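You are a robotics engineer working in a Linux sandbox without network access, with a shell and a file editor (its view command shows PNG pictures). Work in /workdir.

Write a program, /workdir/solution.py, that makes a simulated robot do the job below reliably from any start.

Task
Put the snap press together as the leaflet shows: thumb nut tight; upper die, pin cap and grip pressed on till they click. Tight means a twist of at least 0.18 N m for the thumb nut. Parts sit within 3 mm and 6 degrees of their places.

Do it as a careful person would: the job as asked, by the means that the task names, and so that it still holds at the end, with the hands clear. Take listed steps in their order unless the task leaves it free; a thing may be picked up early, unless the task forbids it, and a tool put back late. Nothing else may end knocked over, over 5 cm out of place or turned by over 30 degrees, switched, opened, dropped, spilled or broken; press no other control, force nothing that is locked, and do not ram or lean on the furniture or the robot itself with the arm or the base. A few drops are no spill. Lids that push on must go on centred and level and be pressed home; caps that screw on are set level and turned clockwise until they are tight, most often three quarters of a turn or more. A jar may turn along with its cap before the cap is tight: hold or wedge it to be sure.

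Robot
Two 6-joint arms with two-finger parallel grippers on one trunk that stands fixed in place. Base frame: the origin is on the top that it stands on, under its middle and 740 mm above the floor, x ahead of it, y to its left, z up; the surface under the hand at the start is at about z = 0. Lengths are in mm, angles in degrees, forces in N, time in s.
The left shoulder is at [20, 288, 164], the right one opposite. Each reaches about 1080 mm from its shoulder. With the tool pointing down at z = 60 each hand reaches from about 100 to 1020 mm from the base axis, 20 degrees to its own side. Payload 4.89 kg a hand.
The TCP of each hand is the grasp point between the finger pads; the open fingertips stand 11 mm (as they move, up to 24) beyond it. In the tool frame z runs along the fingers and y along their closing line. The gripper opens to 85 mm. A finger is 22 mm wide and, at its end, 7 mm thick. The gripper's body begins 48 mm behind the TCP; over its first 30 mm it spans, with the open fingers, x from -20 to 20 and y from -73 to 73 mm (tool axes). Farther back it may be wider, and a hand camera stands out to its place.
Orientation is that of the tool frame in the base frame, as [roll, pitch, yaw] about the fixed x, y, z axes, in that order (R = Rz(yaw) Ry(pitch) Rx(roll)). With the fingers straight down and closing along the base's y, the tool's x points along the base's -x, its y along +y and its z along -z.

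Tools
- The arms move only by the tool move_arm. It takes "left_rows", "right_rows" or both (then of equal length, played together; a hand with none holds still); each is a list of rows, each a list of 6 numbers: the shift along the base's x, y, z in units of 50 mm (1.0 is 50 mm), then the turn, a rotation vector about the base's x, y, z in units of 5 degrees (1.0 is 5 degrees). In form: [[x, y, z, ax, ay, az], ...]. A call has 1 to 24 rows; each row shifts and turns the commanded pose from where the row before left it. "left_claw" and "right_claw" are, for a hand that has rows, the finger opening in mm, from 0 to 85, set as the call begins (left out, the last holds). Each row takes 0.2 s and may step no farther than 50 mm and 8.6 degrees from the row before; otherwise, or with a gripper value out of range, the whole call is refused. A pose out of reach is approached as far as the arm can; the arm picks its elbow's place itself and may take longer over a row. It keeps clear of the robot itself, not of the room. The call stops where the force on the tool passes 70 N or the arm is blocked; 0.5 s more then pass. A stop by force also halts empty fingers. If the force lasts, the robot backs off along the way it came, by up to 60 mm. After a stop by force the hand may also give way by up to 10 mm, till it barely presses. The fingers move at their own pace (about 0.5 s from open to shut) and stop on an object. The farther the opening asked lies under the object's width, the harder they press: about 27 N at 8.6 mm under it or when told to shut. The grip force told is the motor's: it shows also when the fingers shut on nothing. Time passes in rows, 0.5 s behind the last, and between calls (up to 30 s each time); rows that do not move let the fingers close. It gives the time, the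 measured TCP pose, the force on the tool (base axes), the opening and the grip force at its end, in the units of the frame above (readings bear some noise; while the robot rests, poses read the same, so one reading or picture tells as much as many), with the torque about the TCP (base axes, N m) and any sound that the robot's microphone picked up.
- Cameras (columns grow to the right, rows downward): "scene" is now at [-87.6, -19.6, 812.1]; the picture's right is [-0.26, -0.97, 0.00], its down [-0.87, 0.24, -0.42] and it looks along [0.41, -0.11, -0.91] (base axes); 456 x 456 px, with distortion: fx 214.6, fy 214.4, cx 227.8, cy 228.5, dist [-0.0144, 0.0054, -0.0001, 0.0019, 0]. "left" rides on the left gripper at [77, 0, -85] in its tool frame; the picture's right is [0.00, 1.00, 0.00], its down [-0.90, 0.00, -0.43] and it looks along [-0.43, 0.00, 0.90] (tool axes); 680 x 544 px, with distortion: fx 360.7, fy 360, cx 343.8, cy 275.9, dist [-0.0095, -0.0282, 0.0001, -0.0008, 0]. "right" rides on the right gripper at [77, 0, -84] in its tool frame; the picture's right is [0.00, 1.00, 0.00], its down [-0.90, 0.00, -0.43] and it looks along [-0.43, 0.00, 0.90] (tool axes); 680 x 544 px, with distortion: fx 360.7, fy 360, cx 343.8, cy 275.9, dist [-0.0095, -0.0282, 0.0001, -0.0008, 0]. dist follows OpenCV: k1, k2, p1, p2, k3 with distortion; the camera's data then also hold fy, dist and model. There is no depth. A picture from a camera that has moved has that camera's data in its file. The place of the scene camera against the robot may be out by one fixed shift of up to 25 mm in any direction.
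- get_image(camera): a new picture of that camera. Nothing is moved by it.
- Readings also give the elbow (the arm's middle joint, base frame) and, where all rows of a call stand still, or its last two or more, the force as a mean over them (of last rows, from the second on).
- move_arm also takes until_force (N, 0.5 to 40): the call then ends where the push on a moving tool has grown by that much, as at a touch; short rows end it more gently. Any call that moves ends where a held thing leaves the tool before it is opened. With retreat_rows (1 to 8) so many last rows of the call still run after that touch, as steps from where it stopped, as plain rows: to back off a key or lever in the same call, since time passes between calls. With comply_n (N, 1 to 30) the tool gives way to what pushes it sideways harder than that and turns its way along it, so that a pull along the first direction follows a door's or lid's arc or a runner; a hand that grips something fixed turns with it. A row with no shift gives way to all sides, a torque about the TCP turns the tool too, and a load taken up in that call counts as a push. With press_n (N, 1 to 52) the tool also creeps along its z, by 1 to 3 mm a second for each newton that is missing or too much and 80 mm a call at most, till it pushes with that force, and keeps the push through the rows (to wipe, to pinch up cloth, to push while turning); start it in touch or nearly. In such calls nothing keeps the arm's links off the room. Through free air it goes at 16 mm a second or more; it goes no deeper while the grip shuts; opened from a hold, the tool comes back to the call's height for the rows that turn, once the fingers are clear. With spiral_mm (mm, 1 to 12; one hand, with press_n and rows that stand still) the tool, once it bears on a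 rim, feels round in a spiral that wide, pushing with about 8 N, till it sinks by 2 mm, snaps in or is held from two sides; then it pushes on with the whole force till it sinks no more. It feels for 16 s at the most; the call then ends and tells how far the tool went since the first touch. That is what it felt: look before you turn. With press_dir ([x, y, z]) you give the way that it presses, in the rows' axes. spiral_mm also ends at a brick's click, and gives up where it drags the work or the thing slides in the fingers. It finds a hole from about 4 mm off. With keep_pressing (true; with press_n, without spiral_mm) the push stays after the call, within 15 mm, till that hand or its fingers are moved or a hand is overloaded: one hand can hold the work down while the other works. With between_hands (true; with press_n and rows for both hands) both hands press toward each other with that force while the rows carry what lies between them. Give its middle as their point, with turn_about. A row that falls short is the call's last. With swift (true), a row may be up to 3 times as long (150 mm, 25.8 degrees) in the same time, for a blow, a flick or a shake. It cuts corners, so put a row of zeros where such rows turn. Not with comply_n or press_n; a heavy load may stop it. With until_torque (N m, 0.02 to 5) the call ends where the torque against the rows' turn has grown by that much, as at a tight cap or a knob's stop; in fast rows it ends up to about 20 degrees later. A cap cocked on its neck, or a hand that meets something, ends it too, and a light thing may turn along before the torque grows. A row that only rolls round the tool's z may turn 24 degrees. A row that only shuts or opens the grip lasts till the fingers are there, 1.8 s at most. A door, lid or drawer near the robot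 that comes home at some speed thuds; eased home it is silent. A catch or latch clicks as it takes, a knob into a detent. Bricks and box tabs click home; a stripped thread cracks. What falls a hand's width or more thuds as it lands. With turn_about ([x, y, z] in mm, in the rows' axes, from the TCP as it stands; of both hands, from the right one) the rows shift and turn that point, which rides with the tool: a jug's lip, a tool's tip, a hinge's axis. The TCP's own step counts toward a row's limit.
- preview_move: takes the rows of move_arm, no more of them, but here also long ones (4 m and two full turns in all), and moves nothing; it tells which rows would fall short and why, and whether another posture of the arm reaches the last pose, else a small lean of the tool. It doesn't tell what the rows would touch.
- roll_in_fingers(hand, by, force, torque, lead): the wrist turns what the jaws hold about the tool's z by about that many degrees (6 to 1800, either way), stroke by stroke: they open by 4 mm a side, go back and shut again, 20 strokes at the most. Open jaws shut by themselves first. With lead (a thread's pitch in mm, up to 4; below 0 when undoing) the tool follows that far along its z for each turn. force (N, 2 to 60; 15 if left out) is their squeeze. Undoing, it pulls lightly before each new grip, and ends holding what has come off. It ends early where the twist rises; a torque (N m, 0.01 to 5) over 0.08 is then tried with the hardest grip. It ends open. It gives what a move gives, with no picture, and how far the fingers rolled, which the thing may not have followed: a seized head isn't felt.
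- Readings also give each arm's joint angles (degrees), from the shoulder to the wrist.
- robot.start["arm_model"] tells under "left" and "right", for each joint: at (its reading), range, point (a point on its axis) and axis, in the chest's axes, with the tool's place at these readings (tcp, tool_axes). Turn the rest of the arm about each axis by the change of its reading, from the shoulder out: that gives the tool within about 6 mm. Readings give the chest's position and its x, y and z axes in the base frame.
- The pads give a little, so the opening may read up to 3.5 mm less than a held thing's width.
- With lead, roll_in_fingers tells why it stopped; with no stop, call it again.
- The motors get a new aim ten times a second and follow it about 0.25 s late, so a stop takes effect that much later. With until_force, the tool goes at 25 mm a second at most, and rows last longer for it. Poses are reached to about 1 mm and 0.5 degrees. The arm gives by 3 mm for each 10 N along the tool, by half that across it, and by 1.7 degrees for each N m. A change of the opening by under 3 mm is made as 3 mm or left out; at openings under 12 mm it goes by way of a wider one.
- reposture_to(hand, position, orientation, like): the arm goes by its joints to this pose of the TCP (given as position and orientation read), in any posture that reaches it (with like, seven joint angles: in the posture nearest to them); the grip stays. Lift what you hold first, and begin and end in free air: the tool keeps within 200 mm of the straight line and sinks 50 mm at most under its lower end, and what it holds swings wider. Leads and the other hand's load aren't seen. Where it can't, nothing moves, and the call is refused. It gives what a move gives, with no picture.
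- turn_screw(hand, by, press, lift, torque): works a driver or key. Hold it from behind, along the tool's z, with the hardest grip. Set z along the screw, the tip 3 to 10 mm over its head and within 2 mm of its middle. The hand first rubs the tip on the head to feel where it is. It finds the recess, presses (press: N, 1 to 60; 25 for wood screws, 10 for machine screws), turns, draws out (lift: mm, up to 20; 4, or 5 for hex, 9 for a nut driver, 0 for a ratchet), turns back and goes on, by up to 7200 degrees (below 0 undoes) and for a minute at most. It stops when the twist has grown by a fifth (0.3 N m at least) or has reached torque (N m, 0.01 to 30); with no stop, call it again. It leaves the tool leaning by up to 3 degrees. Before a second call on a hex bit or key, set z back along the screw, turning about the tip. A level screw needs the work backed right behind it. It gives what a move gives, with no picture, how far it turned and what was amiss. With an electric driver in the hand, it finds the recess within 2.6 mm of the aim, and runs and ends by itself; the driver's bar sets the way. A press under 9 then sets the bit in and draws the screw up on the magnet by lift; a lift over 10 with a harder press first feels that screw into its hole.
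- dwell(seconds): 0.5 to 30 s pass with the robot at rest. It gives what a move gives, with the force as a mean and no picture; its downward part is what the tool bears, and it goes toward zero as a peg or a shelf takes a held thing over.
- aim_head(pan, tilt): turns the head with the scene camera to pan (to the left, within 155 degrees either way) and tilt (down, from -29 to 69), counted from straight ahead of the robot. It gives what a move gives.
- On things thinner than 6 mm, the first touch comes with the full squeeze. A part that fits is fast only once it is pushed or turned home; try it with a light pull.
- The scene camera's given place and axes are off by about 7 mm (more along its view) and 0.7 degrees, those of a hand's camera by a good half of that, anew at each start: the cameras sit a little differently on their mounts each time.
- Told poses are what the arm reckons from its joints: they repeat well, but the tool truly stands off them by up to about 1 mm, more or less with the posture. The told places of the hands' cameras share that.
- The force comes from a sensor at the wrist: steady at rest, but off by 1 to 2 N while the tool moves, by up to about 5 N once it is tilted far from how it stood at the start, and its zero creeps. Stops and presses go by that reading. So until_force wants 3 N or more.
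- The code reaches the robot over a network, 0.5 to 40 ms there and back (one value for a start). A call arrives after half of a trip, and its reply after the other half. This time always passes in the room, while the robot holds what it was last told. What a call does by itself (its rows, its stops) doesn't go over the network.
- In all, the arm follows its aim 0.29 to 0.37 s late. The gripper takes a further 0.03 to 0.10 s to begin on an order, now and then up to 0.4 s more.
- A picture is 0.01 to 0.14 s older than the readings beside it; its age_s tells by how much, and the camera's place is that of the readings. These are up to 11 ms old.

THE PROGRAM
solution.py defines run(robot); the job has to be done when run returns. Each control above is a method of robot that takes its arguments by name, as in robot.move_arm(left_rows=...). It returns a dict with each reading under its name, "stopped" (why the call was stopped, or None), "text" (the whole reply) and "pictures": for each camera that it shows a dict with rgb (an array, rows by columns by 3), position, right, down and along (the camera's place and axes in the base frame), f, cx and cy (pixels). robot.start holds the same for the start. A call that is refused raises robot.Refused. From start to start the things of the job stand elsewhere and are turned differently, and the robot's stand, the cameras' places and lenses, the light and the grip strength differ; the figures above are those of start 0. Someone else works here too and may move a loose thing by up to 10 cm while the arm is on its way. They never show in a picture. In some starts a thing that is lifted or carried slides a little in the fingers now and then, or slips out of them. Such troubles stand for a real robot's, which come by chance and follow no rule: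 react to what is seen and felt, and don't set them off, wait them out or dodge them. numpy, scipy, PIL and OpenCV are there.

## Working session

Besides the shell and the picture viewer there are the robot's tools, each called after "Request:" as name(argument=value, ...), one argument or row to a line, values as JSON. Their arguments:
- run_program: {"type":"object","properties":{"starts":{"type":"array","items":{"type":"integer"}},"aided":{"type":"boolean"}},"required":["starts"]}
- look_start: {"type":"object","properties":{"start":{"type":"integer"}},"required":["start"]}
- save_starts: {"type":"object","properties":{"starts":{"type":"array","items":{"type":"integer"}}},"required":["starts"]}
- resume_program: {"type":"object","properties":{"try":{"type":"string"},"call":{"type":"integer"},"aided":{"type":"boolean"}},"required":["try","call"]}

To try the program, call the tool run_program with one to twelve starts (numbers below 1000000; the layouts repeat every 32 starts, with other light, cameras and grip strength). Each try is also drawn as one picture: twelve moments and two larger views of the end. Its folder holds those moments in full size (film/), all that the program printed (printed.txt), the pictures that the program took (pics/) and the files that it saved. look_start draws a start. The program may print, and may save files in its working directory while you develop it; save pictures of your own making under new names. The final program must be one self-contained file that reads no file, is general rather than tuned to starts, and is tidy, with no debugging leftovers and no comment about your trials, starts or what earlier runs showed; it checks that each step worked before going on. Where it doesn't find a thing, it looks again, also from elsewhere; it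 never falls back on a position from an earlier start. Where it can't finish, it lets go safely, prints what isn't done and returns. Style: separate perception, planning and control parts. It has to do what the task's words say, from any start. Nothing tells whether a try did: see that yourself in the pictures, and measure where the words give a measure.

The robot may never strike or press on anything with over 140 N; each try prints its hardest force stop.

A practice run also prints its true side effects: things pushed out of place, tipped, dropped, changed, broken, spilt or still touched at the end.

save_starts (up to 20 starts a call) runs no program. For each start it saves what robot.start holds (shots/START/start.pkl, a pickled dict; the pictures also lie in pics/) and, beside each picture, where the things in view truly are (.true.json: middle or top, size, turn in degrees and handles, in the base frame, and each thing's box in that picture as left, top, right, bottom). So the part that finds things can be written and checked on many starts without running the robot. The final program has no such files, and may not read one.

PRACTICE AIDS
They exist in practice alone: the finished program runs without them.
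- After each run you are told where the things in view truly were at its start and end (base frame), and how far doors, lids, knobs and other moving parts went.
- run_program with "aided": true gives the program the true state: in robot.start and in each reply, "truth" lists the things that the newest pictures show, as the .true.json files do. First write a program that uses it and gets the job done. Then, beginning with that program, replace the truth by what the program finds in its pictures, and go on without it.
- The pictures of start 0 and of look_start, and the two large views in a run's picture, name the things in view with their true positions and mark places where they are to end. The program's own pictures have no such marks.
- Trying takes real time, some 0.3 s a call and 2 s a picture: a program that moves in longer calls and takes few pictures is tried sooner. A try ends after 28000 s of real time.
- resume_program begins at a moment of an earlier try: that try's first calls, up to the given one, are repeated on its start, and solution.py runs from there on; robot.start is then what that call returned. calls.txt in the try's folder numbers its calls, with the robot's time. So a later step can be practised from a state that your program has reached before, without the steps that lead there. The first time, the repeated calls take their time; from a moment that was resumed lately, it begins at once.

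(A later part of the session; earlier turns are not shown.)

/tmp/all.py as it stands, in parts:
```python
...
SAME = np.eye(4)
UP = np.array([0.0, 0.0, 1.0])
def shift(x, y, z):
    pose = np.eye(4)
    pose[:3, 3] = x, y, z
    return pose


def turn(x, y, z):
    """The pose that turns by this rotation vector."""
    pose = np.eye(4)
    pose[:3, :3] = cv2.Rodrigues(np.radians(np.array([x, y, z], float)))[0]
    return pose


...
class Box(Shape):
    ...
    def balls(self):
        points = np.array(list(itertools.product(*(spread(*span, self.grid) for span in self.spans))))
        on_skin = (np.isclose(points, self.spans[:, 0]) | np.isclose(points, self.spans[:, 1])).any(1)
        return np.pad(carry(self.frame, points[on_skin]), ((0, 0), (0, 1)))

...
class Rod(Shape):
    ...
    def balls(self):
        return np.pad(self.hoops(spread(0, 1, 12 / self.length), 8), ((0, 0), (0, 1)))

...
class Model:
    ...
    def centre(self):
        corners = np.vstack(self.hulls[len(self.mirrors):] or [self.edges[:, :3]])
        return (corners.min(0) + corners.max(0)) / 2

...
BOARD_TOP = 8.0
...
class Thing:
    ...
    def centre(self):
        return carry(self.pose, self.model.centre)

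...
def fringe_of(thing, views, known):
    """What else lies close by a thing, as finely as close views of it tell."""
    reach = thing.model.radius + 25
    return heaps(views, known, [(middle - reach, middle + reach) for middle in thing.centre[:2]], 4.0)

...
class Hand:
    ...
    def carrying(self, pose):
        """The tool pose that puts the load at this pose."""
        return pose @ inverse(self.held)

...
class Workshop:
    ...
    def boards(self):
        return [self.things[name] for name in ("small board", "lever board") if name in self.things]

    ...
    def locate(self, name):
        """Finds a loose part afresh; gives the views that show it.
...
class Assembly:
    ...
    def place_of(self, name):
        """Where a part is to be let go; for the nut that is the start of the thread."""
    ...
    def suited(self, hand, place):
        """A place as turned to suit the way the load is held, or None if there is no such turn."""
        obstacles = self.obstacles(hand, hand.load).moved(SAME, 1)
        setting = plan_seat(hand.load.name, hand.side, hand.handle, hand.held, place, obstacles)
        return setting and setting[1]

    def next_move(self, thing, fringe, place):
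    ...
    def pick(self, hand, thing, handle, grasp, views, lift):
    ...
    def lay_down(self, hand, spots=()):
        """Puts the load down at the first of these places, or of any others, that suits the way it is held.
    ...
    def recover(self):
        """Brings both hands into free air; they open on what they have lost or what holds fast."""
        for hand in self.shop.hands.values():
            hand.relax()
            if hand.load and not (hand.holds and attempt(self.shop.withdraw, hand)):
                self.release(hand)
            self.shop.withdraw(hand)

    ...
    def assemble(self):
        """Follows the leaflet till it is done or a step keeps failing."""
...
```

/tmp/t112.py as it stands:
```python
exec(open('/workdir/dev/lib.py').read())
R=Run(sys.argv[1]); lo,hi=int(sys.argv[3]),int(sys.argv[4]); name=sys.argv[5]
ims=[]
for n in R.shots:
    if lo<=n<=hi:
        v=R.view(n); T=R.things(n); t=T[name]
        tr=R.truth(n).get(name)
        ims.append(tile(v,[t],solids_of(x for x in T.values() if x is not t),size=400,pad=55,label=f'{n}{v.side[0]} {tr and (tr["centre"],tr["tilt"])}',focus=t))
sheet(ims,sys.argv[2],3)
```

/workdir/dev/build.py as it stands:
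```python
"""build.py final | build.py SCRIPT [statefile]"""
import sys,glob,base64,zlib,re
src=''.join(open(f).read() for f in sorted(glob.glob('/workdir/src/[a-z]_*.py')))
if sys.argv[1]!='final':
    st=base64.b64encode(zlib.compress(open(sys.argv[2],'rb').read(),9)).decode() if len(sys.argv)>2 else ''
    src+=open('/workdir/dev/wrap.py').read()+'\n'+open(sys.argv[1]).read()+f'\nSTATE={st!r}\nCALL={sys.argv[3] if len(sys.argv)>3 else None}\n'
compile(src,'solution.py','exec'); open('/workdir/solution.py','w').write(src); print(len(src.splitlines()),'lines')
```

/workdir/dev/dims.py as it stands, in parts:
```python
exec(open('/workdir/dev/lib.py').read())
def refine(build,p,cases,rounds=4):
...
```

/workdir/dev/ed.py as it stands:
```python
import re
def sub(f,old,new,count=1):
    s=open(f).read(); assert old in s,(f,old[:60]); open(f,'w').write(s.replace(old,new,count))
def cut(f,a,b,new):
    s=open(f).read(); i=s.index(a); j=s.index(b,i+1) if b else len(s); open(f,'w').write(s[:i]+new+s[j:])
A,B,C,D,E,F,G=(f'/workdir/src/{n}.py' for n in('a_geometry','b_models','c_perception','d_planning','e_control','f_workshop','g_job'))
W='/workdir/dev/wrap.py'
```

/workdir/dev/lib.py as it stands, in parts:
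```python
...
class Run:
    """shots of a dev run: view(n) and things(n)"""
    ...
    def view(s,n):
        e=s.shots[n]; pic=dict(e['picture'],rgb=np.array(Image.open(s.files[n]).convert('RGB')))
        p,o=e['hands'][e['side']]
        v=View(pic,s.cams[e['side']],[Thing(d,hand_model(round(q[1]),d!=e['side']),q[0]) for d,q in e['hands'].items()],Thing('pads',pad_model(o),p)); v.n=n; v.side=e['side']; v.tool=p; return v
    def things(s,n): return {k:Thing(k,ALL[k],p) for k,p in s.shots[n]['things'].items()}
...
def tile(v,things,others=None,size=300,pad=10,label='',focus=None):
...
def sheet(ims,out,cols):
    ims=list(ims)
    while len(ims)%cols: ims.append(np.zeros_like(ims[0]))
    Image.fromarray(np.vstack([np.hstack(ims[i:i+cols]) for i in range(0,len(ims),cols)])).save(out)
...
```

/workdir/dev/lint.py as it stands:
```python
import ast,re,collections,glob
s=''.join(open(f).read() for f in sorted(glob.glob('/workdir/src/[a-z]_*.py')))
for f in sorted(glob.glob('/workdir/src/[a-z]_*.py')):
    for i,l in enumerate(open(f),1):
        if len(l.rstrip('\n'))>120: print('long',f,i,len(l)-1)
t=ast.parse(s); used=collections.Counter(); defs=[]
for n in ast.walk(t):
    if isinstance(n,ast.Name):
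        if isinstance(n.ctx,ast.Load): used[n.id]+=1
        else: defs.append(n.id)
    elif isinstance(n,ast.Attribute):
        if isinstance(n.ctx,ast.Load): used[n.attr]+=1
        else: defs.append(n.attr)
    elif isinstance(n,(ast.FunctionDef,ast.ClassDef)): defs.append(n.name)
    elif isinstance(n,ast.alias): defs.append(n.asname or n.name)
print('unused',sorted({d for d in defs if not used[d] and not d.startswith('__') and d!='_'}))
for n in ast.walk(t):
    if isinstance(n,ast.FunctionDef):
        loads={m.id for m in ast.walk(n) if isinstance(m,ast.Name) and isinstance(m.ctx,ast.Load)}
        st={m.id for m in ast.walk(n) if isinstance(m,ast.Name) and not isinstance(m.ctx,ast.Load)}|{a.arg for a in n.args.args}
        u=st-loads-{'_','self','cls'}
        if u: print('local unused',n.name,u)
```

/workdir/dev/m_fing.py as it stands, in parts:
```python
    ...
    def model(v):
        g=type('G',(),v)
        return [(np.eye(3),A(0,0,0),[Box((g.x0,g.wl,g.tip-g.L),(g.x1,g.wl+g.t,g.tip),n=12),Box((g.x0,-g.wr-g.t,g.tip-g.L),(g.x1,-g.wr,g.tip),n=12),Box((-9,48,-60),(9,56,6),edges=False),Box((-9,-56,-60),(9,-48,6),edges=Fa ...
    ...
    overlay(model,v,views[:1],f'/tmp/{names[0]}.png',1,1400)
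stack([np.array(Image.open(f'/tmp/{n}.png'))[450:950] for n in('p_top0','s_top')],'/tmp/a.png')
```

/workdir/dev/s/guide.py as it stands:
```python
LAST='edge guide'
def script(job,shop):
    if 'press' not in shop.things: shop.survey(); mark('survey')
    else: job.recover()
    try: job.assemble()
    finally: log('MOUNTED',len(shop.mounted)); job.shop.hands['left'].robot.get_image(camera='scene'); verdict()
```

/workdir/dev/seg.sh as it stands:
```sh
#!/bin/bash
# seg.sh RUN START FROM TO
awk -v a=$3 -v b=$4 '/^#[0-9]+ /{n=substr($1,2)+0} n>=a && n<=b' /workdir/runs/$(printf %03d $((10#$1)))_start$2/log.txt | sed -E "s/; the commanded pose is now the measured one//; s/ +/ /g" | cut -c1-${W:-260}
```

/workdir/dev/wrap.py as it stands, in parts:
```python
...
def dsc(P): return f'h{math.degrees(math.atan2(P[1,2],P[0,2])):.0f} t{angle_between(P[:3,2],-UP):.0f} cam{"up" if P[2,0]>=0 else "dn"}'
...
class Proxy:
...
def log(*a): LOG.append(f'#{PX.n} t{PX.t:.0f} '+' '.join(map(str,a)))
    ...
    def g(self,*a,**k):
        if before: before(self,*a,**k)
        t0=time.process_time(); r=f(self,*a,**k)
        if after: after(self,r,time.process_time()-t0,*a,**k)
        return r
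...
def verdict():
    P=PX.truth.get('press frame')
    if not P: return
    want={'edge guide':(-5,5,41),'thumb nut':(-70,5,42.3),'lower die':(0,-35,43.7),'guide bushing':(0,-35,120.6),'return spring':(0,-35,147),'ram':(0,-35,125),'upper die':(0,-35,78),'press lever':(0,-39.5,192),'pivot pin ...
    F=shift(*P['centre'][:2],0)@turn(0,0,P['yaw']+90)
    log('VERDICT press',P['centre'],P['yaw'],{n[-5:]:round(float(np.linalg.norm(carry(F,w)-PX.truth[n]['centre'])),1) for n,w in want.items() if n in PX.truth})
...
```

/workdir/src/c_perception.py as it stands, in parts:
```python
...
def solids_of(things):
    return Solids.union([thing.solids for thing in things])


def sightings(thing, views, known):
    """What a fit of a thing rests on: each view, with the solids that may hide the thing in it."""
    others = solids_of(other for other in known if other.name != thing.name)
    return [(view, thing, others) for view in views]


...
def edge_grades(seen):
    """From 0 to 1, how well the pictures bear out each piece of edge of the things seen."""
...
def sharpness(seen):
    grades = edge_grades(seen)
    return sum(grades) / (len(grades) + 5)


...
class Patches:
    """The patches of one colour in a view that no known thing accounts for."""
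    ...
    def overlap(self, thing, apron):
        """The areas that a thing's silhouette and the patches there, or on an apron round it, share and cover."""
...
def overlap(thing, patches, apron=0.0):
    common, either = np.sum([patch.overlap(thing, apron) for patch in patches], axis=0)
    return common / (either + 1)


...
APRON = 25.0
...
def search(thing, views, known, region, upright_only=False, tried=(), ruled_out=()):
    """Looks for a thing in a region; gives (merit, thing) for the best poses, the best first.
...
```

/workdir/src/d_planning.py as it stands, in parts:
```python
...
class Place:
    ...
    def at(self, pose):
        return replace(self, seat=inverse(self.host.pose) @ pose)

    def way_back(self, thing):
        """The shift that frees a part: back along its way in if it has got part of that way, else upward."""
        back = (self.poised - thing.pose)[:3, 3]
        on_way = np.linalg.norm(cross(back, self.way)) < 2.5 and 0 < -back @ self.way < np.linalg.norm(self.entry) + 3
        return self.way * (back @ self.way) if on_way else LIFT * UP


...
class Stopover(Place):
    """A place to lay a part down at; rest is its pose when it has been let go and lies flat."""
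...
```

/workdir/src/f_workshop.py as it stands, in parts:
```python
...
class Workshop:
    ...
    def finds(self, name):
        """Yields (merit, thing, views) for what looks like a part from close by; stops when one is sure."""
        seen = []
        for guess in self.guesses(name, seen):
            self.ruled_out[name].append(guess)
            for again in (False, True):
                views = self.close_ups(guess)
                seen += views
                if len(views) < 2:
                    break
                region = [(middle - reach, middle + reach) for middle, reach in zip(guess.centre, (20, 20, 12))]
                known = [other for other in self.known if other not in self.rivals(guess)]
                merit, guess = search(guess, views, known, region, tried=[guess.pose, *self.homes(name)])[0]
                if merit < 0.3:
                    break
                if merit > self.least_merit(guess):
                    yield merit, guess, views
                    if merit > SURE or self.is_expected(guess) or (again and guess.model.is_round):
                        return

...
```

```bash
cd /workdir; W=280 dev/seg.sh 50 250 80 600 | grep -v "== state"
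```

```text
#94 t140 search 0.25 edge guide c[ 384.55 -326.63 41.88] ax[-0.88 -0.32 0.34] err[-20.45 37.37 24.88] tilt 123 3s
#94 t140 search 0.43 edge guide c[ 400.19 -351.91 20.02] ax[-0.92 -0.37 -0.15] err[-4.81 12.09 3.02] tilt 123 7s
#102 t156 search 0.48 edge guide c[ 410.54 -362.2 20.39] ax[-0.82 -0.3 -0.49] err[5.54 1.8 3.39] tilt 123 6s
#110 t169 search 0.46 edge guide c[ 411.4 -362.75 21.17] ax[-0.79 -0.29 -0.54] err[6.4 1.25 4.17] tilt 123 5s
#132 t197 search 0.52 edge guide c[481.87 347.85 3.65] ax[-0.04 0.03 1. ] err[ 76.87 711.85 -13.35] tilt 123 7s
#140 t210 search 0.44 edge guide c[481.82 351.09 3.58] ax[-0.03 -0. 1. ] err[ 76.82 715.09 -13.42] tilt 123 5s
#148 t220 search 0.44 edge guide c[481.62 351.46 3.81] ax[ 0.09 -0. 1. ] err[ 76.62 715.46 -13.19] tilt 123 8s
#156 t235 search 0.38 edge guide c[506.89 690.51 33.21] ax[-0.08 0.38 -0.92] err[ 101.89 1054.51 16.21] tilt 123 4s
#164 t244 search 0.32 edge guide c[514.31 701.28 7.11] ax[ 0.03 -0.35 0.94] err[ 109.31 1065.28 -9.89] tilt 123 7s
#172 t262 search 0.33 edge guide c[750.51 126.09 10.43] ax[-0.35 -0. 0.94] err[345.51 490.09 -6.57] tilt 123 6s
#186 t275 search 0.38 edge guide c[738.29 134.53 27.45] ax[ 0.58 0. -0.81] err[333.29 498.53 10.45] tilt 123 5s
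#211 t305 search 0.46 edge guide c[710.62 56.16 38.16] ax[ 0.79 -0.24 -0.56] err[305.62 420.16 21.16] tilt 123 19s
#223 t331 search 0.15 edge guide c[728.21 33.68 91.23] ax[-0.99 0.07 -0.09] err[323.21 397.68 74.23] tilt 123 5s
#231 t343 search 0.27 edge guide c[754.54 492.03 4.83] ax[ 0.6 -0.02 -0.8 ] err[349.54 856.03 -12.17] tilt 123 7s
#239 t358 search 0.23 edge guide c[347.25 546.3 10.25] ax[-0.12 0.09 0.99] err[-57.75 910.3 -6.75] tilt 123 6s
#239 t358 TROUBLE edge guide : the edge guide is not to be found @ ['step', 'mount', 'fetch', 'locate'] l:[347.4 545.9 128.9] h-74 t10 camdn o85.2 F[-0.1 0.4 -0.1] r:[ 499.9 -400.2 400.4] h117 t0 camup o85.2 F[-0.3 0.4 -0.6]
#247 t372 press [0.62] [329.8 30.21 0.08 0.04 -0. -0.18] [330.0, 30.0, 98.0]
#255 t380 search 0.23 edge guide c[ 438.32 -396.32 26.8 ] ax[-0.5 -0.83 0.25] err[ 33.32 -32.32 9.8 ] tilt 123 5s
#255 t380 search 0.18 edge guide c[ 458.97 -413.4 37.16] ax[-0.29 -0.96 -0.07] err[ 53.97 -49.4 20.16] tilt 123 10s
#277 t416 search 0.48 edge guide c[755.54 735.09 18.91] ax[-0.06 -0.1 0.99] err[ 350.54 1099.09 1.91] tilt 123 9s
#297 t448 search 0.19 edge guide c[744.39 397.49 84.93] ax[-0.98 0.17 0.05] err[339.39 761.49 67.93] tilt 123 6s
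#308 t461 search 0.17 edge guide c[474.17 256. 78.54] ax[-0.1 0.97 0.2 ] err[ 69.17 620. 61.54] tilt 123 6s
#330 t487 search 0.42 edge guide c[ 102.67 -585.67 43.22] ax[ 0.34 -0.81 -0.47] err[-302.33 -221.67 26.22] tilt 123 12s
#343 t519 search 0.19 edge guide c[ 93.5 -592.84 72.03] ax[-0.01 -0.88 0.47] err[-311.5 -228.84 55.03] tilt 123 3s
#343 t519 TROUBLE edge guide : the edge guide is not to be found @ ['step', 'mount', 'fetch', 'locate'] l:[ 202.9 -484.8 130. ] h-135 t55 camup o85.2 F[-1.3 0.3 -0.5] r:[ 500.3 -399.2 400.1] h-56 t0 camdn o85.2 F[-0.4 0.4 -0.2]
#349 t530 press [0.63] [330.98 30.64 0.12 -0.03 0.04 -0.04] [330.0, 30.0, 98.0]
#357 t537 search 0.37 edge guide c[ 386.94 -319.73 17.49] ax[ 0.94 0.29 -0.16] err[-18.06 44.27 0.49] tilt 123 5s
#365 t550 search 0.40 edge guide c[ 387.21 -321.83 21.02] ax[ 0.94 0.32 -0.05] err[-17.79 42.17 4.02] tilt 123 7s
#365 t550 search 0.41 edge guide c[ 408.5 -354.96 20.75] ax[-0.82 -0.3 -0.48] err[3.5 9.04 3.75] tilt 123 28s
#373 t586 search 0.51 edge guide c[ 410.87 -361.36 19.42] ax[-0.83 -0.31 -0.46] err[5.87 2.64 2.42] tilt 123 7s
#381 t600 search 0.55 edge guide c[ 410.89 -361.63 19.43] ax[-0.83 -0.31 -0.47] err[5.89 2.37 2.43] tilt 123 7s
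#407 t630 search 0.51 edge guide c[481.58 346.65 4.41] ax[-0.04 0.03 1. ] err[ 76.58 710.65 -12.59] tilt 123 11s
#415 t648 search 0.44 edge guide c[481.67 351.22 4.18] ax[-0.02 -0.01 1. ] err[ 76.67 715.22 -12.82] tilt 123 6s
#423 t660 search 0.44 edge guide c[481.7 351.12 2.68] ax[ 0.08 -0. 1. ] err[ 76.7 715.12 -14.32] tilt 123 7s
#431 t673 search 0.38 edge guide c[584.91 694.36 23.23] ax[-0.05 0.39 -0.92] err[ 179.91 1058.36 6.23] tilt 123 6s
#439 t684 search 0.32 edge guide c[576.05 700.97 7.48] ax[ 0.02 -0.35 0.94] err[ 171.05 1064.97 -9.52] tilt 123 6s
#448 t703 search 0.33 edge guide c[750.42 208.53 10.74] ax[-0.34 -0. 0.94] err[345.42 572.53 -6.26] tilt 123 6s
#461 t730 search 0.30 edge guide c[753.59 224.86 2.32] ax[-0.3 0. 0.95] err[348.59 588.86 -14.68] tilt 123 7s
#487 t762 search 0.48 edge guide c[703.51 27.29 43.4 ] ax[ 0.8 -0.21 -0.56] err[298.51 391.29 26.4 ] tilt 123 15s
#499 t792 search 0.21 edge guide c[713.92 26.88 79.54] ax[-0.75 0.66 -0.05] err[308.92 390.88 62.54] tilt 123 5s
#507 t811 search 0.30 edge guide c[751.09 533.82 9.4 ] ax[-0.33 -0. 0.94] err[346.09 897.82 -7.6 ] tilt 123 6s
#518 t827 search 0.28 edge guide c[753.8 75.58 1.81] ax[-0.26 -0.01 0.97] err[348.8 439.58 -15.19] tilt 123 6s
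#518 t827 plan right w4.85 to lever board[ 275.86 -246.84 27.16] tip r4.3 h45.7 pick h-36 t44 camup fringe 0 30 72s
#523 t865 follow 0.66 d[-0.4 -0.32 -0.04] edge guide c[ 410.49 -361.95 19.38] ax[-0.82 -0.31 -0.47] err[5.49 2.05 2.38] tilt 123
#529 t873 follow 0.54 d[ 0.18 -0.01 0.38] edge guide c[ 410.67 -361.96 19.77] ax[-0.82 -0.31 -0.48] err[4.67 4.04 2.77] tilt 123
#532 t878 picked edge guide opening 4.8 cpu 1s
#539 t891 slide left -2.60 F[-2.9 0.6 -1.1] off [-1.05 -0.38 -2.6 -0.32 0.15 0.45]
#551 t903 search 0.71 edge guide c[ 269.56 -241.44 11.39] ax[-0.01 0.04 1. ] err[ 0.56 0.56 -7.61] tilt 0 5s
#551 t903 plan right w4 to seat tip r4.9 h21.7 pick h-164 t30 camup fringe 0 30 1s
#556 t914 follow 0.77 d[ 0.47 0.07 -1.41] edge guide c[ 270.03 -241.37 9.98] ax[-0.01 0.04 1. ] err[ 1.03 0.63 -9.02] tilt 0
#559 t918 follow 0.68 d[-0.19 0.35 -0.51] edge guide c[ 269.85 -241.03 9.47] ax[-0.01 0.04 1. ] err[ 0.85 0.97 -9.53] tilt 0
#565 t926 [move_arm] {'until_force': 12.0} r:p[ 310.4 -244. 72.1] F[-2. -0.6 -0.8] T[ 0.12 -0.15 0. ] o0.0 g25.8 stop=stopped in row 7 (right hand): the held thing left the tool 
#565 t926 TROUBLE edge guide : the part has slipped out of the fingers @ ['step', 'mount', 'fetch', 'pick', 'feel', 'line', 'play', 'drive'] l:[650.8 250. 97.6] h-45 t55 camup o85.2 F[1.2 1. 0.9] r:[ 310.4 -244. 72.1] h-165 t30 camup o0.0 F[-2. -0.6 -0.8]
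```

```bash
cd /workdir; cat > /tmp/t125.py <<'E'
exec(open('/workdir/dev/lib.py').read())
ims=[]
for run,pairs in (('050_start250',[102,110,373,381,140,148,415,423,156,431,186]),('049_start259',[84,92,215])):
    R=Run(run); ns=sorted(R.shots)
    for n in pairs:
        k=ns.index(n); V=[R.view(m) for m in ns[k-1:k+1]]; T=R.things(n); g=T['edge guide']; known=[t for t in T.values() if t is not g]
        region=[(m-r,m+r) for m,r in zip(g.centre,(20,20,12))]
        merit,t=search(g,V,known,region,tried=[g.pose])[0]
        P=[Patches(v,'grey',known) for v in V]; seen=sightings(t,V,known)
        print(run,n,f'merit {merit:.2f} overlap {overlap(t,P,APRON):.2f} sharp {sharpness(seen):.2f}',[f'{sharpness([s]):.2f}' for s in seen],len(edge_grades(seen)),t.centre,flush=True)
        if n in(110,381,140,415): ims+=[tile(v,[t],solids_of(known),size=300,pad=40,label=f'{n} {merit:.2f}',focus=t) for v in V]
sheet(ims,'/tmp/a.png',4)
E
OMP_NUM_THREADS=1 timeout 200 python3 /tmp/t125.py; sed -n '/^def edge_grades/,/^def sharpness/p' src/c_perception.py
```

```text
050_start250 102 merit 0.48 overlap 0.45 sharp 0.62 ['0.55', '0.68'] 400 [ 410.56 -362.27   20.38]
050_start250 110 merit 0.46 overlap 0.13 sharp 0.61 ['0.63', '0.57'] 384 [ 411.4  -362.75   21.17]
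050_start250 373 merit 0.51 overlap 0.47 sharp 0.57 ['0.45', '0.68'] 441 [ 410.59 -362.4    20.77]
050_start250 381 merit 0.55 overlap 0.46 sharp 0.57 ['0.69', '0.45'] 449 [ 410.89 -361.63   19.43]
050_start250 140 merit 0.44 overlap 0.57 sharp 0.31 ['0.25', '0.36'] 448 [481.82 351.09   3.58]
050_start250 148 merit 0.44 overlap 0.56 sharp 0.32 ['0.37', '0.26'] 448 [481.62 351.46   3.81]
050_start250 415 merit 0.44 overlap 0.57 sharp 0.31 ['0.26', '0.36'] 448 [481.67 351.22   4.18]
050_start250 423 merit 0.44 overlap 0.57 sharp 0.32 ['0.37', '0.25'] 447 [481.7  351.12   2.68]
050_start250 156 merit 0.38 overlap 0.44 sharp 0.40 ['0.40', '0.39'] 418 [506.89 690.51  33.21]
050_start250 431 merit 0.38 overlap 0.44 sharp 0.40 ['0.40', '0.39'] 419 [584.91 694.36  23.23]
050_start250 186 merit 0.38 overlap 0.40 sharp 0.41 ['0.43', '0.39'] 422 [738.29 134.53  27.45]
049_start259 84 merit 0.40 overlap 0.55 sharp 0.26 ['0.32', '0.20'] 447 [482.06 350.62   4.04]
049_start259 92 merit 0.41 overlap 0.56 sharp 0.27 ['0.33', '0.21'] 447 [482.22 350.79   2.99]
049_start259 215 merit 0.66 overlap 0.75 sharp 0.59 ['0.63', '0.55'] 476 [ 366.97 -248.44   16.95]
def edge_grades(seen):
    """From 0 to 1, how well the pictures bear out each piece of edge of the things seen."""
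    grades = []
    for view, thing, others in seen:
        _, pixels, normals = view.outline(thing, others)
        if len(pixels) >= 4:
            steps = np.arange(-5, 5.1, 0.5)
            slopes, _ = view.cross_sections(thing, pixels, normals, steps)
            close = slopes[:, np.abs(steps) <= 0.6].max(1)
            beside = np.median(slopes[:, np.abs(steps) > 1.6], axis=1)
            grades += list(np.clip((close - beside) / (close + 0.04), 0, 1))
    return grades


def sharpness(seen):
```

View /tmp/a.png

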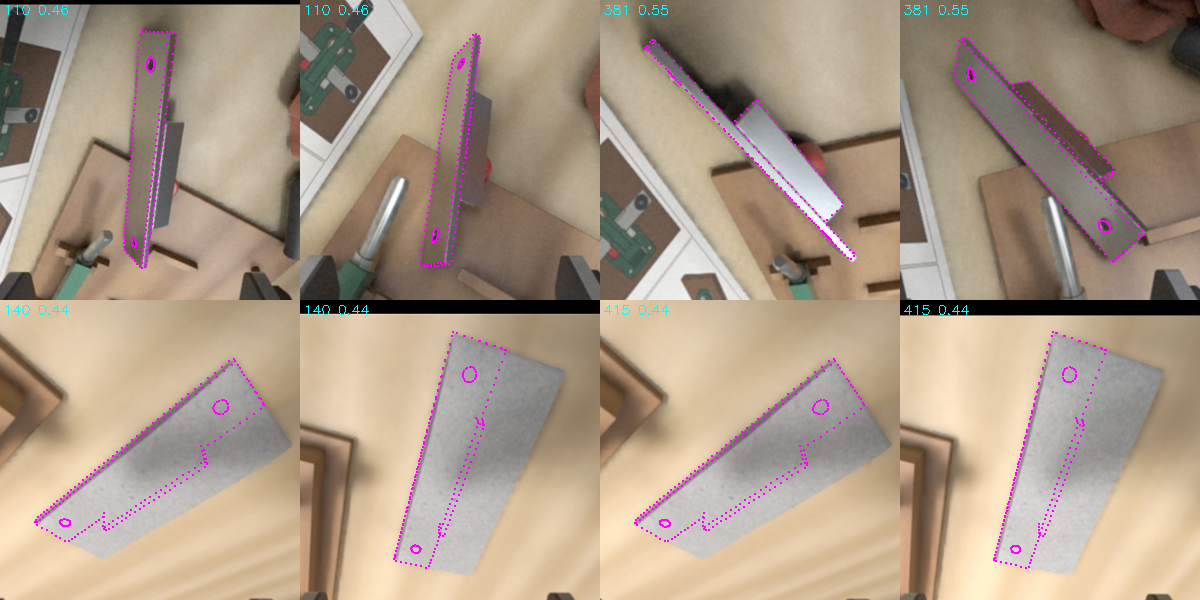

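```bash
cd /workdir; cat > /tmp/e52.py <<'E'
exec(open('/workdir/dev/ed.py').read())
sub(F,'''        """Yields (merit, thing, views) for what looks like a part from close by; stops when one is sure."""
''','''        """Yields (merit, thing, views) for what looks like a part from close by; stops when one is sure.

        Bright steel may mirror any colour, so a part that shows very many edges may be known by these alone.
        """
''')
sub(F,'''                if merit < 0.3:
                    break
''','''                if len(grades := edge_grades(sightings(guess, views, known))) > 300:
                    merit = max(merit, np.mean(grades))
                if merit < 0.3:
                    break
''')
E
python3 /tmp/e52.py; python3 dev/lint.py; W=250 dev/seg.sh 50 250 565 600 | grep -v "== state"; cat > dev/s/roof.py <<'E'
LAST='edge guide'
def script(job,shop):
    global stopovers
    job.recover()
    real=stopovers; used=[]
    def staged(thing,press,boards,obstacles):
        for spot in real(thing,press,boards,obstacles):
            yield spot
    name='edge guide'; place=job.place_of(name)
    views,thing=shop.locate(name),shop.things[name]
    side,handle,grasp,goal=job.next_move(thing,fringe_of(thing,views,shop.known),place)
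    hand=shop.hands[side]; job.pick(hand,thing,handle,grasp,views,place.way_back(thing))
    # stage: let it go leaning the wrong way
    def lying(lean):
        part=thing.at(turn(*lean*thing.model.length_axis)); return shift(*-part.centre[:2],12-part.balls[:,2].min())@part.pose
    for yaw in range(0,360,45):
        spot=Stopover(shop.boards[0],shift(-25,0,BOARD_TOP)@turn(0,0,90)@lying(STAGE) if yaw==0 else shift(-25,0,BOARD_TOP)@turn(0,0,270)@lying(STAGE),8*UP,rest=SAME)
        log('stage',dsc(hand.carrying(spot.pose)),bool(job.suited(hand,spot)))
        if yaw: break
    job.lay_down(hand,[goal])
    try: job.assemble()
    finally: log('MOUNTED',len(shop.mounted)); job.shop.hands['left'].robot.get_image(camera='scene'); verdict()
STAGE=-125
E
python3 dev/build.py dev/s/guide.py
```

```text
unused ['run']
local unused contour {'eye'}
#565 t926 [move_arm] {'until_force': 12.0} r:p[ 310.4 -244. 72.1] F[-2. -0.6 -0.8] T[ 0.12 -0.15 0. ] o0.0 g25.8 stop=stopped in row 7 (right hand): the held thing left the tool 
#565 t926 TROUBLE edge guide : the part has slipped out of the fingers @ ['step', 'mount', 'fetch', 'pick', 'feel', 'line', 'play', 'drive'] l:[650.8 250. 97.6] h-45 t55 camup o85.2 F[1.2 1. 0.9] r:[ 310.4 -244. 72.1] h-165 t30 camup o0.0 F[-2. -0.6 
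2942 lines
```

Request:
run_program(
  starts=[288,299],
  aided=true,
)

```text
start 288: the program ran to its end; ended at 321 s after 196 calls; force stops 0; side effects: none; picture: runs/051_start288/film.png
truly, at the start (base frame, mm): lower die middle [405.0, 77.0, 31.0], turned 91.0 degrees; edge guide middle [302.0, -357.0, 26.0], turned 177.0 degrees; guide bushing middle [332.0, 201.0, 27.0], turned -12.0 degrees; return spring middle [429.0, 17.0, 10.0], turned 0.0 degrees; ram middle [404.0, 167.0, 53.0], turned 91.0 degrees; press lever middle [410.0, -383.0, 40.0], turned -90.0 degrees; pivot pin middle [255.0, -328.0, 34.0], turned 90.0 degrees; thumb nut middle [216.0, 120.0, 8.0], turned 79.0 degrees; press leaflet middle [571.0, -357.0, 133.0], turned -91.0 degrees; small neck band middle [500.0, 197.0, 2.0], its own corners [[465.0, 118.0, 1.0], [531.0, 117.0, 1.0], [534.0, 118.0, 2.0], [468.0, 118.0, 3.0]], 56% lying open; small parts board middle [345.0, 121.0, 15.0], turned -89.0 degrees; press frame middle [330.0, -120.0, 98.0], turned -90.0 degrees
truly, at the end (base frame, mm): lower die middle [405.0, 77.0, 31.0], turned 91.0 degrees; edge guide middle [324.0, -117.0, 46.0], turned -91.0 degrees; guide bushing middle [332.0, 201.0, 27.0], turned -12.0 degrees; return spring middle [429.0, 17.0, 10.0], turned 0.0 degrees; ram middle [404.0, 167.0, 53.0], turned 91.0 degrees; press lever middle [410.0, -383.0, 40.0], turned -90.0 degrees; pivot pin middle [255.0, -328.0, 34.0], turned 90.0 degrees; thumb nut middle [216.0, 120.0, 8.0], turned 79.0 degrees; upper die middle [285.0, 75.0, 16.0], turned 91.0 degrees; press frame middle [330.0, -120.0, 98.0], turned -90.0 degrees; small parts board middle [345.0, 121.0, 15.0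], turned -89.0 degrees; press leaflet middle [571.0, -357.0, 133.0], turned -91.0 degrees; lever board middle [335.0, -398.0, 15.0], turned -90.0 degrees; small neck band middle [500.0, 197.0, 2.0], its own corners [[465.0, 118.0, 1.0], [531.0, 117.0, 1.0], [534.0, 118.0, 2.0], [468.0, 118.0, 3.0]], 56% lying open
Trouble('enough')

start 299: the program ran to its end; ended at 236 s after 144 calls; force stops 0; side effects: none; picture: runs/051_start299/film.png
truly, at the start (base frame, mm): lower die middle [390.0, 130.0, 31.0], turned 90.0 degrees; edge guide middle [379.0, -366.0, 25.0], turned -1.0 degrees; guide bushing middle [259.0, 280.0, 19.0], turned -45.0 degrees; return spring middle [420.0, 67.0, 13.0], turned -24.0 degrees; ram middle [390.0, 220.0, 53.0], turned 90.0 degrees; press lever middle [419.0, -337.0, 40.0], turned -90.0 degrees; pivot pin middle [264.0, -283.0, 34.0], turned 90.0 degrees; thumb nut middle [239.0, 171.0, 16.0], turned -54.0 degrees; pin cap middle [264.0, -382.0, 15.0], turned 159.0 degrees; lever grip middle [309.0, -324.0, 20.0], turned 3.0 degrees; press leaflet middle [571.0, -267.0, 133.0], turned -90.0 degrees; small neck band middle [500.0, 247.0, 2.0], its own corners [[465.0, 168.0, 1.0], [531.0, 167.0, 1.0], [534.0, 168.0, 2.0], [468.0, 168.0, 3.0]], 56% lying open; small parts board middle [330.0, 175.0, 15.0], turned -90.0 degrees; grey cardigan middle [295.0, 459.0, 28.0], its own corners (two of the hem, then the upper outer ends) [[303.0, 533.0, 3.0], [365.0, 380.0, 3.0], [294.0, 404.0, 5.0], [238.0, 461.0, 2.0]], the middle of its top edge [353.0, 486.0, 2.0], 16% lying open; press frame middle [330.0, -70.0, 98.0], turned -90.0 degrees; lever board middle [344.0, -353.0, 15.0], turned -90.0 degrees
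truly, at the end (base frame, mm): lower die middle [390.0, 130.0, 31.0], turned 90.0 degrees; edge guide middle [325.0, -64.0, 41.0], turned -90.0 degrees; guide bushing middle [259.0, 280.0, 19.0], turned -45.0 degrees; return spring middle [420.0, 67.0, 13.0], turned -24.0 degrees; ram middle [390.0, 220.0, 53.0], turned 90.0 degrees; press lever middle [419.0, -337.0, 40.0], turned -90.0 degrees; pivot pin middle [264.0, -283.0, 34.0], turned 90.0 degrees; thumb nut middle [239.0, 171.0, 16.0], turned -54.0 degrees; upper die middle [270.0, 130.0, 16.0], turned 90.0 degrees; pin cap middle [264.0, -382.0, 15.0], turned 159.0 degrees; lever grip middle [309.0, -324.0, 20.0], turned 3.0 degrees; press frame middle [330.0, -70.0, 98.0], turned -90.0 degrees; press leaflet middle [571.0, -267.0, 133.0], turned -90.0 degrees; small parts board middle [330.0, 175.0, 15.0], turned -90.0 degrees; lever board middle [344.0, -353.0, 15.0], turned -90.0 degrees; small neck band middle [500.0, 247.0, 2.0], its own corners [[465.0, 168.0, 1.0], [531.0, 167.0, 1.0], [534.0, 168.0, 2.0], [468.0, 168.0, 3.0]], 56% lying open
Trouble('enough')
```

```bash
cd /workdir; W=290 dev/seg.sh 51 288 54 200 | grep -v "== state"; W=290 dev/seg.sh 51 299 54 200 | grep -v "== state"; OMP_NUM_THREADS=1 python3 /tmp/t112.py 051_start288 /tmp/a.png 150 200 "edge guide"
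```

```text
#55 t61 calib True 0.56 press c[ 330.31 -108.18 106.65] ax[ 0. -0. 1.] err[ 0.31 11.82 8.65] tilt 0 [ 1.25 2.59 3.38 -0.01 0.33 0.1 ] [-1.65 -3.95 2.11 -0.45 -0.25 -0.59]
#55 t61 search 0.64 leaflet c[ 547.67 -356.45 131.41] ax[ 0. -0. 1.] err[-23.33 0.55 -1.59] tilt 0 5s
#55 t61 search 0.68 small board c[345.26 122.17 14.85] ax[-0. 0. 1.] err[ 0.26 1.17 -0.15] tilt 0 6s
#55 t61 search 0.57 lever board c[ 334.83 -397.37 14.85] ax[-0. -0. 1.] err[-0.17 0.63 -0.15] tilt 0 9s
#55 t61 search 0.61 edge guide c[ 306.18 -355.6 19.19] ax[-0.69 0.02 0.72] err[ 4.18 1.4 -6.81] tilt 38 16s
#55 t61 search 0.69 lever grip c[ 277.64 -501.51 18.61] ax[-0.05 1. 0.06] err[-0.36 1.49 -0.39] tilt 87 11s
#55 t61 search 0.63 guide bushing c[331.71 201.41 27.38] ax[-0. -0. 1.] err[-0.29 0.41 0.38] tilt 0 6s
#55 t61 search 0.75 thumb nut c[216.39 120.49 7.84] ax[-0. -0. 1.] err[ 0.39 0.49 -0.16] tilt 0 7s
#55 t61 search 0.65 pin cap c[ 260.48 -418.99 14.98] ax[-0. -0. 1.] err[-0.52 1.01 -0.02] tilt 0 8s
#55 t61 search 0.55 return spring c[429.02 18.13 11.11] ax[ 0.1 0.97 -0.21] err[0.02 1.13 1.11] tilt 90 7s
#63 t100 search 0.75 edge guide c[ 307.56 -355.75 18.25] ax[-0.62 0.03 0.78] err[ 5.56 1.25 -7.75] tilt 38 7s
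#63 t100 plan right w28.1 to press[ 424.77 -601.49 19.16] tip r6.0 h62.4 pick h-53 t13 camdn fringe 0 30 51s
#68 t135 follow 0.54 d[-0.5 0.28 0.55] edge guide c[ 307.06 -355.47 18.81] ax[-0.63 0.03 0.78] err[ 5.06 1.53 -7.19] tilt 38
#74 t143 follow 0.55 d[-0.17 0.17 0.27] edge guide c[ 306.89 -355.3 19.08] ax[-0.62 0.03 0.78] err[ 4.89 1.7 -6.92] tilt 38
#77 t147 picked edge guide opening 4.9 cpu 0s
#84 t155 slide left -2.47 F[ 0.1 -1.4 -1.2] off [-0.24 0.31 -2.47 -0.13 0.11 0.17]
#96 t170 search 0.66 edge guide c[ 424.33 -594.87 1.49] ax[-0. 0. 1.] err[ 0.33 1.13 -9.51] tilt 0 6s
#96 t170 plan right w4 to seat tip r5.4 h29.5 pick h144 t15 camup fringe 131 30 3s
#101 t185 follow 0.72 d[-1. 0.58 0.79] edge guide c[ 423.34 -594.29 2.28] ax[0. 0.01 1. ] err[-0.66 1.71 -8.72] tilt 0
#105 t190 follow 0.65 d[-0.26 -0.01 -0.54] edge guide c[ 423.08 -594.3 1.74] ax[0. 0.01 1. ] err[-0.92 1.7 -9.26] tilt 0
#108 t194 picked edge guide opening 4.1 cpu 0s
#110 t196 [move_arm] {} r:p[ 541.7 -664.5 264.7] F[ 0. -0.9 -1.2] T[ 0.08 0.01 -0.03] o0.0 g31.7 stop=stopped in row 7 (right hand): the held thing left the tool {'heard': 'thud'}
#110 t196 TROUBLE edge guide : the part has slipped out of the fingers @ ['step', 'mount', 'line_up', 'travel', 'goes', 'crosses', 'follow', 'play', 'drive'] l:[499.6 316.5 400.4] h45 t0 camdn o85.3 F[-0.3 -1.3 -0.3] r:[ 541.7 -664.5 264.7] h-91 t18 camdn o0.0 F[ 0. -0.9 -1.2]
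#119 t206 press [0.61] [ 330.35 -119.57 0.27 0.04 -0.02 -0.01] [330.0, -120.0, 98.0]
#128 t217 search 0.67 edge guide c[ 484.13 -644.26 1.4 ] ax[ 0. -0.01 1. ] err[-0.87 1.74 -9.6 ] tilt 0 7s
#128 t217 plan right w4 to seat tip r5.3 h22.6 pick h-21 t20 camup fringe 15 30 2s
#133 t231 follow 0.60 d[ 1.33 -0.04 0.76] edge guide c[ 485.47 -644.3 2.16] ax[-0. -0.01 1. ] err[ 0.47 1.7 -8.84] tilt 0
#139 t239 follow 0.60 d[ 0.32 -0.35 0.57] edge guide c[ 485.78 -644.65 2.73] ax[-0. -0.01 1. ] err[ 0.78 1.35 -8.27] tilt 0
#145 t248 picked edge guide opening 4.1 cpu 0s
#164 t280 press [0.53, 0.58, 0.59] [ 331.33 -118.05 0.98 -0.02 -0.03 -0.2 ] [330.0, -120.0, 98.0]
#164 t280 slid search 3s [ 1.03 -1.15 2.33 1.3 -1.54 0.25] [86, 158, 188] 0.62
#164 t280 gauge 0.62 h0 t20 camup views 3 d[ 0.5 -1.74 1.97] r[ 1.22 -1.66 0.35] slack [0. 0. 0.] [ 0.91 0.11 -0.67] [-1.43 0.91 -0.33] edge guide c[ 326.12 -113.64 71.33] ax[ 0.03 -0.02 1. ] err[ 1.12 2.36 -7.67] tilt 2 | host [0. 0. 0.]
#166 t289 [move_arm] {'until_force': 6} r:p[ 298. -126.3 66.1] F[-0.6 -1.1 0.1] T[ 0.11 -0.13 0.06] o4.1 g39.0 stop=stopped in row 17 (right hand): ASKED 
#166 t289 slide left -0.16 F[-0.6 -1.1 0.1] off [ 0.33 0.89 -0.16 0.26 -0.09 0.19]
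#170 t292 [move_arm] {'until_force': 8.0} r:p[ 297.6 -136.1 70.4] F[-0.4 -0.8 -0.4] T[ 0.11 -0.06 0.06] o11.9 g0.0 stop=stopped in row 5 (right hand): ASKED 
#195 t321 inspect [0.19, 0.17, 0.23, 0.42, 0.31] off [0.1 0.35 0.75] edge guide c[ 326.34 -112.61 34.25] ax[-0.01 -0. 1. ] err[ 2.34 4.39 -11.75] tilt 6
#195 t321 DONE edge guide
#195 t321 MOUNTED 1
#196 t321 VERDICT press [330.0, -120.0, 98.0] -90.0 {'guide': 5.5, 'b nut': 241.5, 'r die': 242.4, 'shing': 368.1, 'pring': 241.2, 'ram': 338.1, 'lever': 281.9, 't pin': 289.0, 'n cap': 380.7, ' grip': 327.8}
#196 t321 Traceback (most recent call last):
 File "solution.py", line 2930, in run
 try: script(JOB,JOB.shop)
 ~~~~~~^^^^^^^^^^^^^^
 File "solution.py", line 2938, in script
 try: job.assemble()
 ~~~~~~~~~~~~^^
 File "solution.py", line 2727, in assemble
 if not attempt(self.step, name, failures[name]):
 ~~~~~~~^^^^^^^^^^^^^^^^^^^^^^^^^^^^^^^^^
 File "solution.py", line 2903, in attempt
 if a[0]==LAST: raise Trouble('enough')
 ^^^^^^^^^^^^^^^^^^^^^^^
<run_path>.Trouble: enough

#196 t321 end
#54 t50 calib True 0.58 press c[329.45 -58.68 106.65] ax[ 0. -0. 1.] err[-0.55 11.32 8.65] tilt 0 [-1.79 2.2 -2.24 -0.44 0.16 0.39] [-1.42 1.56 -8.66 -0.07 0.12 0.63]
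#54 t50 search 0.60 leaflet c[ 546.61 -266.83 131.41] ax[0. 0. 1.] err[-24.39 0.17 -1.59] tilt 0 6s
#54 t50 search 0.68 small board c[329.3 175.74 14.85] ax[-0. 0. 1.] err[-0.7 0.74 -0.15] tilt 0 8s
#54 t50 search 0.57 lever board c[ 342.85 -352.29 14.85] ax[ 0. -0. 1.] err[-1.15 0.71 -0.15] tilt 0 12s
#54 t50 search 0.55 edge guide c[ 372.74 -365.94 18.85] ax[ 0.66 -0.02 0.75] err[-6.26 0.06 -6.15] tilt 31 17s
#54 t50 search 0.59 lever grip c[ 306.52 -323.72 20.58] ax[-0.15 0.99 0.03] err[-2.48 0.28 0.58] tilt 89 9s
#54 t50 search 0.66 guide bushing c[258.81 280.41 19. ] ax[ 0. -0. 1.] err[-0.19 0.41 0. ] tilt 0 8s
#54 t50 search 0.76 thumb nut c[238.82 171.34 15.72] ax[-0. -0. 1.] err[-0.18 0.34 -0.28] tilt 0 8s
#54 t50 search 0.60 pin cap c[ 262.14 -382.28 13.12] ax[ 0. -0. 1.] err[-1.86 -0.28 -1.88] tilt 0 8s
#54 t50 search 0.66 return spring c[419.33 67.27 12.97] ax[ 0. -0. 1.] err[-0.67 0.27 -0.03] tilt 0 6s
#62 t87 search 0.70 edge guide c[ 374.66 -363.68 16.74] ax[ 0.54 -0.01 0.84] err[-4.34 2.32 -8.26] tilt 31 5s
#62 t87 plan right w28.1 to small board[297.31 180.85 27.16] tip r7.6 h81.9 pick h-178 t3 camdn fringe 0 30 48s
#68 t128 follow 0.29 d[-2.03 -0.22 0.42] edge guide c[ 372.64 -363.9 17.16] ax[ 0.5 -0.01 0.87] err[-6.36 2.1 -7.84] tilt 31
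#73 t135 follow 0.25 d[ 0.11 -0.91 -1.16] edge guide c[ 372.74 -364.81 16. ] ax[ 0.5 -0.01 0.87] err[-6.26 1.19 -9. ] tilt 31
#77 t141 picked edge guide opening 4.9 cpu 1s
#84 t153 slide left -2.31 F[0.1 0. 1.1] off [ 0.59 -0.36 -2.31 0.21 -0. -0.16]
#95 t164 search 0.76 edge guide c[289.34 171.95 8.4 ] ax[-0. -0.02 1. ] err[ -0.66 -0.05 -10.6 ] tilt 0 5s
#95 t164 plan left w4 to seat tip r5.4 h23.0 pick h93 t16 camup fringe 0 30 1s
#105 t180 follow 0.81 d[ 0.59 -0.21 0.8 ] edge guide c[289.93 171.74 9.2 ] ax[-0.02 -0. 1. ] err[-0.07 -0.26 -9.8 ] tilt 0
#109 t185 follow 0.73 d[ 0.02 -0.12 -0.04] edge guide c[289.95 171.63 9.16] ax[-0.02 -0. 1. ] err[-0.05 -0.37 -9.84] tilt 0
#114 t191 picked edge guide opening 4.1 cpu 1s
#132 t217 press [0.49, 0.61, 0.63] [329.06 -71.31 0.25 -0.02 -0.02 0.14] [330.0, -70.0, 98.0]
#132 t217 slid search 0s [-0.55 0.48 -0.39 -0.43 0.08 0.27] [96, 199, 102] 0.69
#132 t217 gauge 0.71 h-0 t15 camup views 3 d[-0.57 0.95 -1.38] r[-0.49 0.05 0.03] slack [0. 0. 0.] [ 1.36 -0.55 -2.56] [ 3.41 -0.64 -1.41] edge guide c[323.15 -65.79 72.84] ax[-0. 0.01 1. ] err[-0.85 -0.79 -8.16] tilt 0 | host [-0. 0. 0.]
#134 t222 [move_arm] {'until_force': 6} l:p[301.2 -79.2 78.7] F[ 0. -0.1 -0.5] T[ 0.01 0.04 -0.01] o4.1 g28.4 stop=stopped in row 12 (left hand): ASKED 
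#134 t222 slide left 14.83 F[ 0. -0.1 -0.5] off [ 0.15 -0.33 14.83 0.04 -0.02 0.06]
#135 t228 [move_arm] {'press_n': 8, 'press_dir': [0.00030837333861143324, -0.00038254850299033826, -0.9999998792812311], 'spiral_mm': 3} l:p[301.1 -77. 63.8] F[-0.2 -0.9 1.1] T[-0.08 0.04 0.05] o4.1 g28.5 stop=stopped in row 2 (left hand): it sank and bears again, or is held from two sides
#135 t228 ["left joints allow a turn about the tool's z of: [50.0, -300.0]", 'the left tool went since the first touch: [0.0, 2.1, 0.0]', 'stopped in row 2 (left hand): it sank and bears again, or is held from two sides']
#136 t228 slide left -0.15 F[-0.5 0.6 6. ] off [ 0. -0.1 -0.15 -0. -0. -0. ]
#143 t236 inspect [0.8, 0.67] off [-0.45 2.39 -1.16] edge guide c[323.5 -63.92 31.42] ax[-0.01 0.02 1. ] err[-1.5 0.08 -9.58] tilt 0
#143 t236 DONE edge guide
#143 t236 MOUNTED 1
#144 t236 VERDICT press [330.0, -70.0, 98.0] -90.0 {'guide': 1.0, 'b nut': 238.4, 'r die': 250.3, 'shing': 404.5, 'pring': 235.9, 'ram': 338.2, 'lever': 287.7, 't pin': 291.0, 'n cap': 390.5, ' grip': 228.2}
#144 t236 Traceback (most recent call last):
 File "solution.py", line 2930, in run
 try: script(JOB,JOB.shop)
 ~~~~~~^^^^^^^^^^^^^^
 File "solution.py", line 2938, in script
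 try: job.assemble()
 ~~~~~~~~~~~~^^
 File "solution.py", line 2727, in assemble
 if not attempt(self.step, name, failures[name]):
 ~~~~~~~^^^^^^^^^^^^^^^^^^^^^^^^^^^^^^^^^
 File "solution.py", line 2903, in attempt
 if a[0]==LAST: raise Trouble('enough')
 ^^^^^^^^^^^^^^^^^^^^^^^
<run_path>.Trouble: enough

#144 t236 end
```

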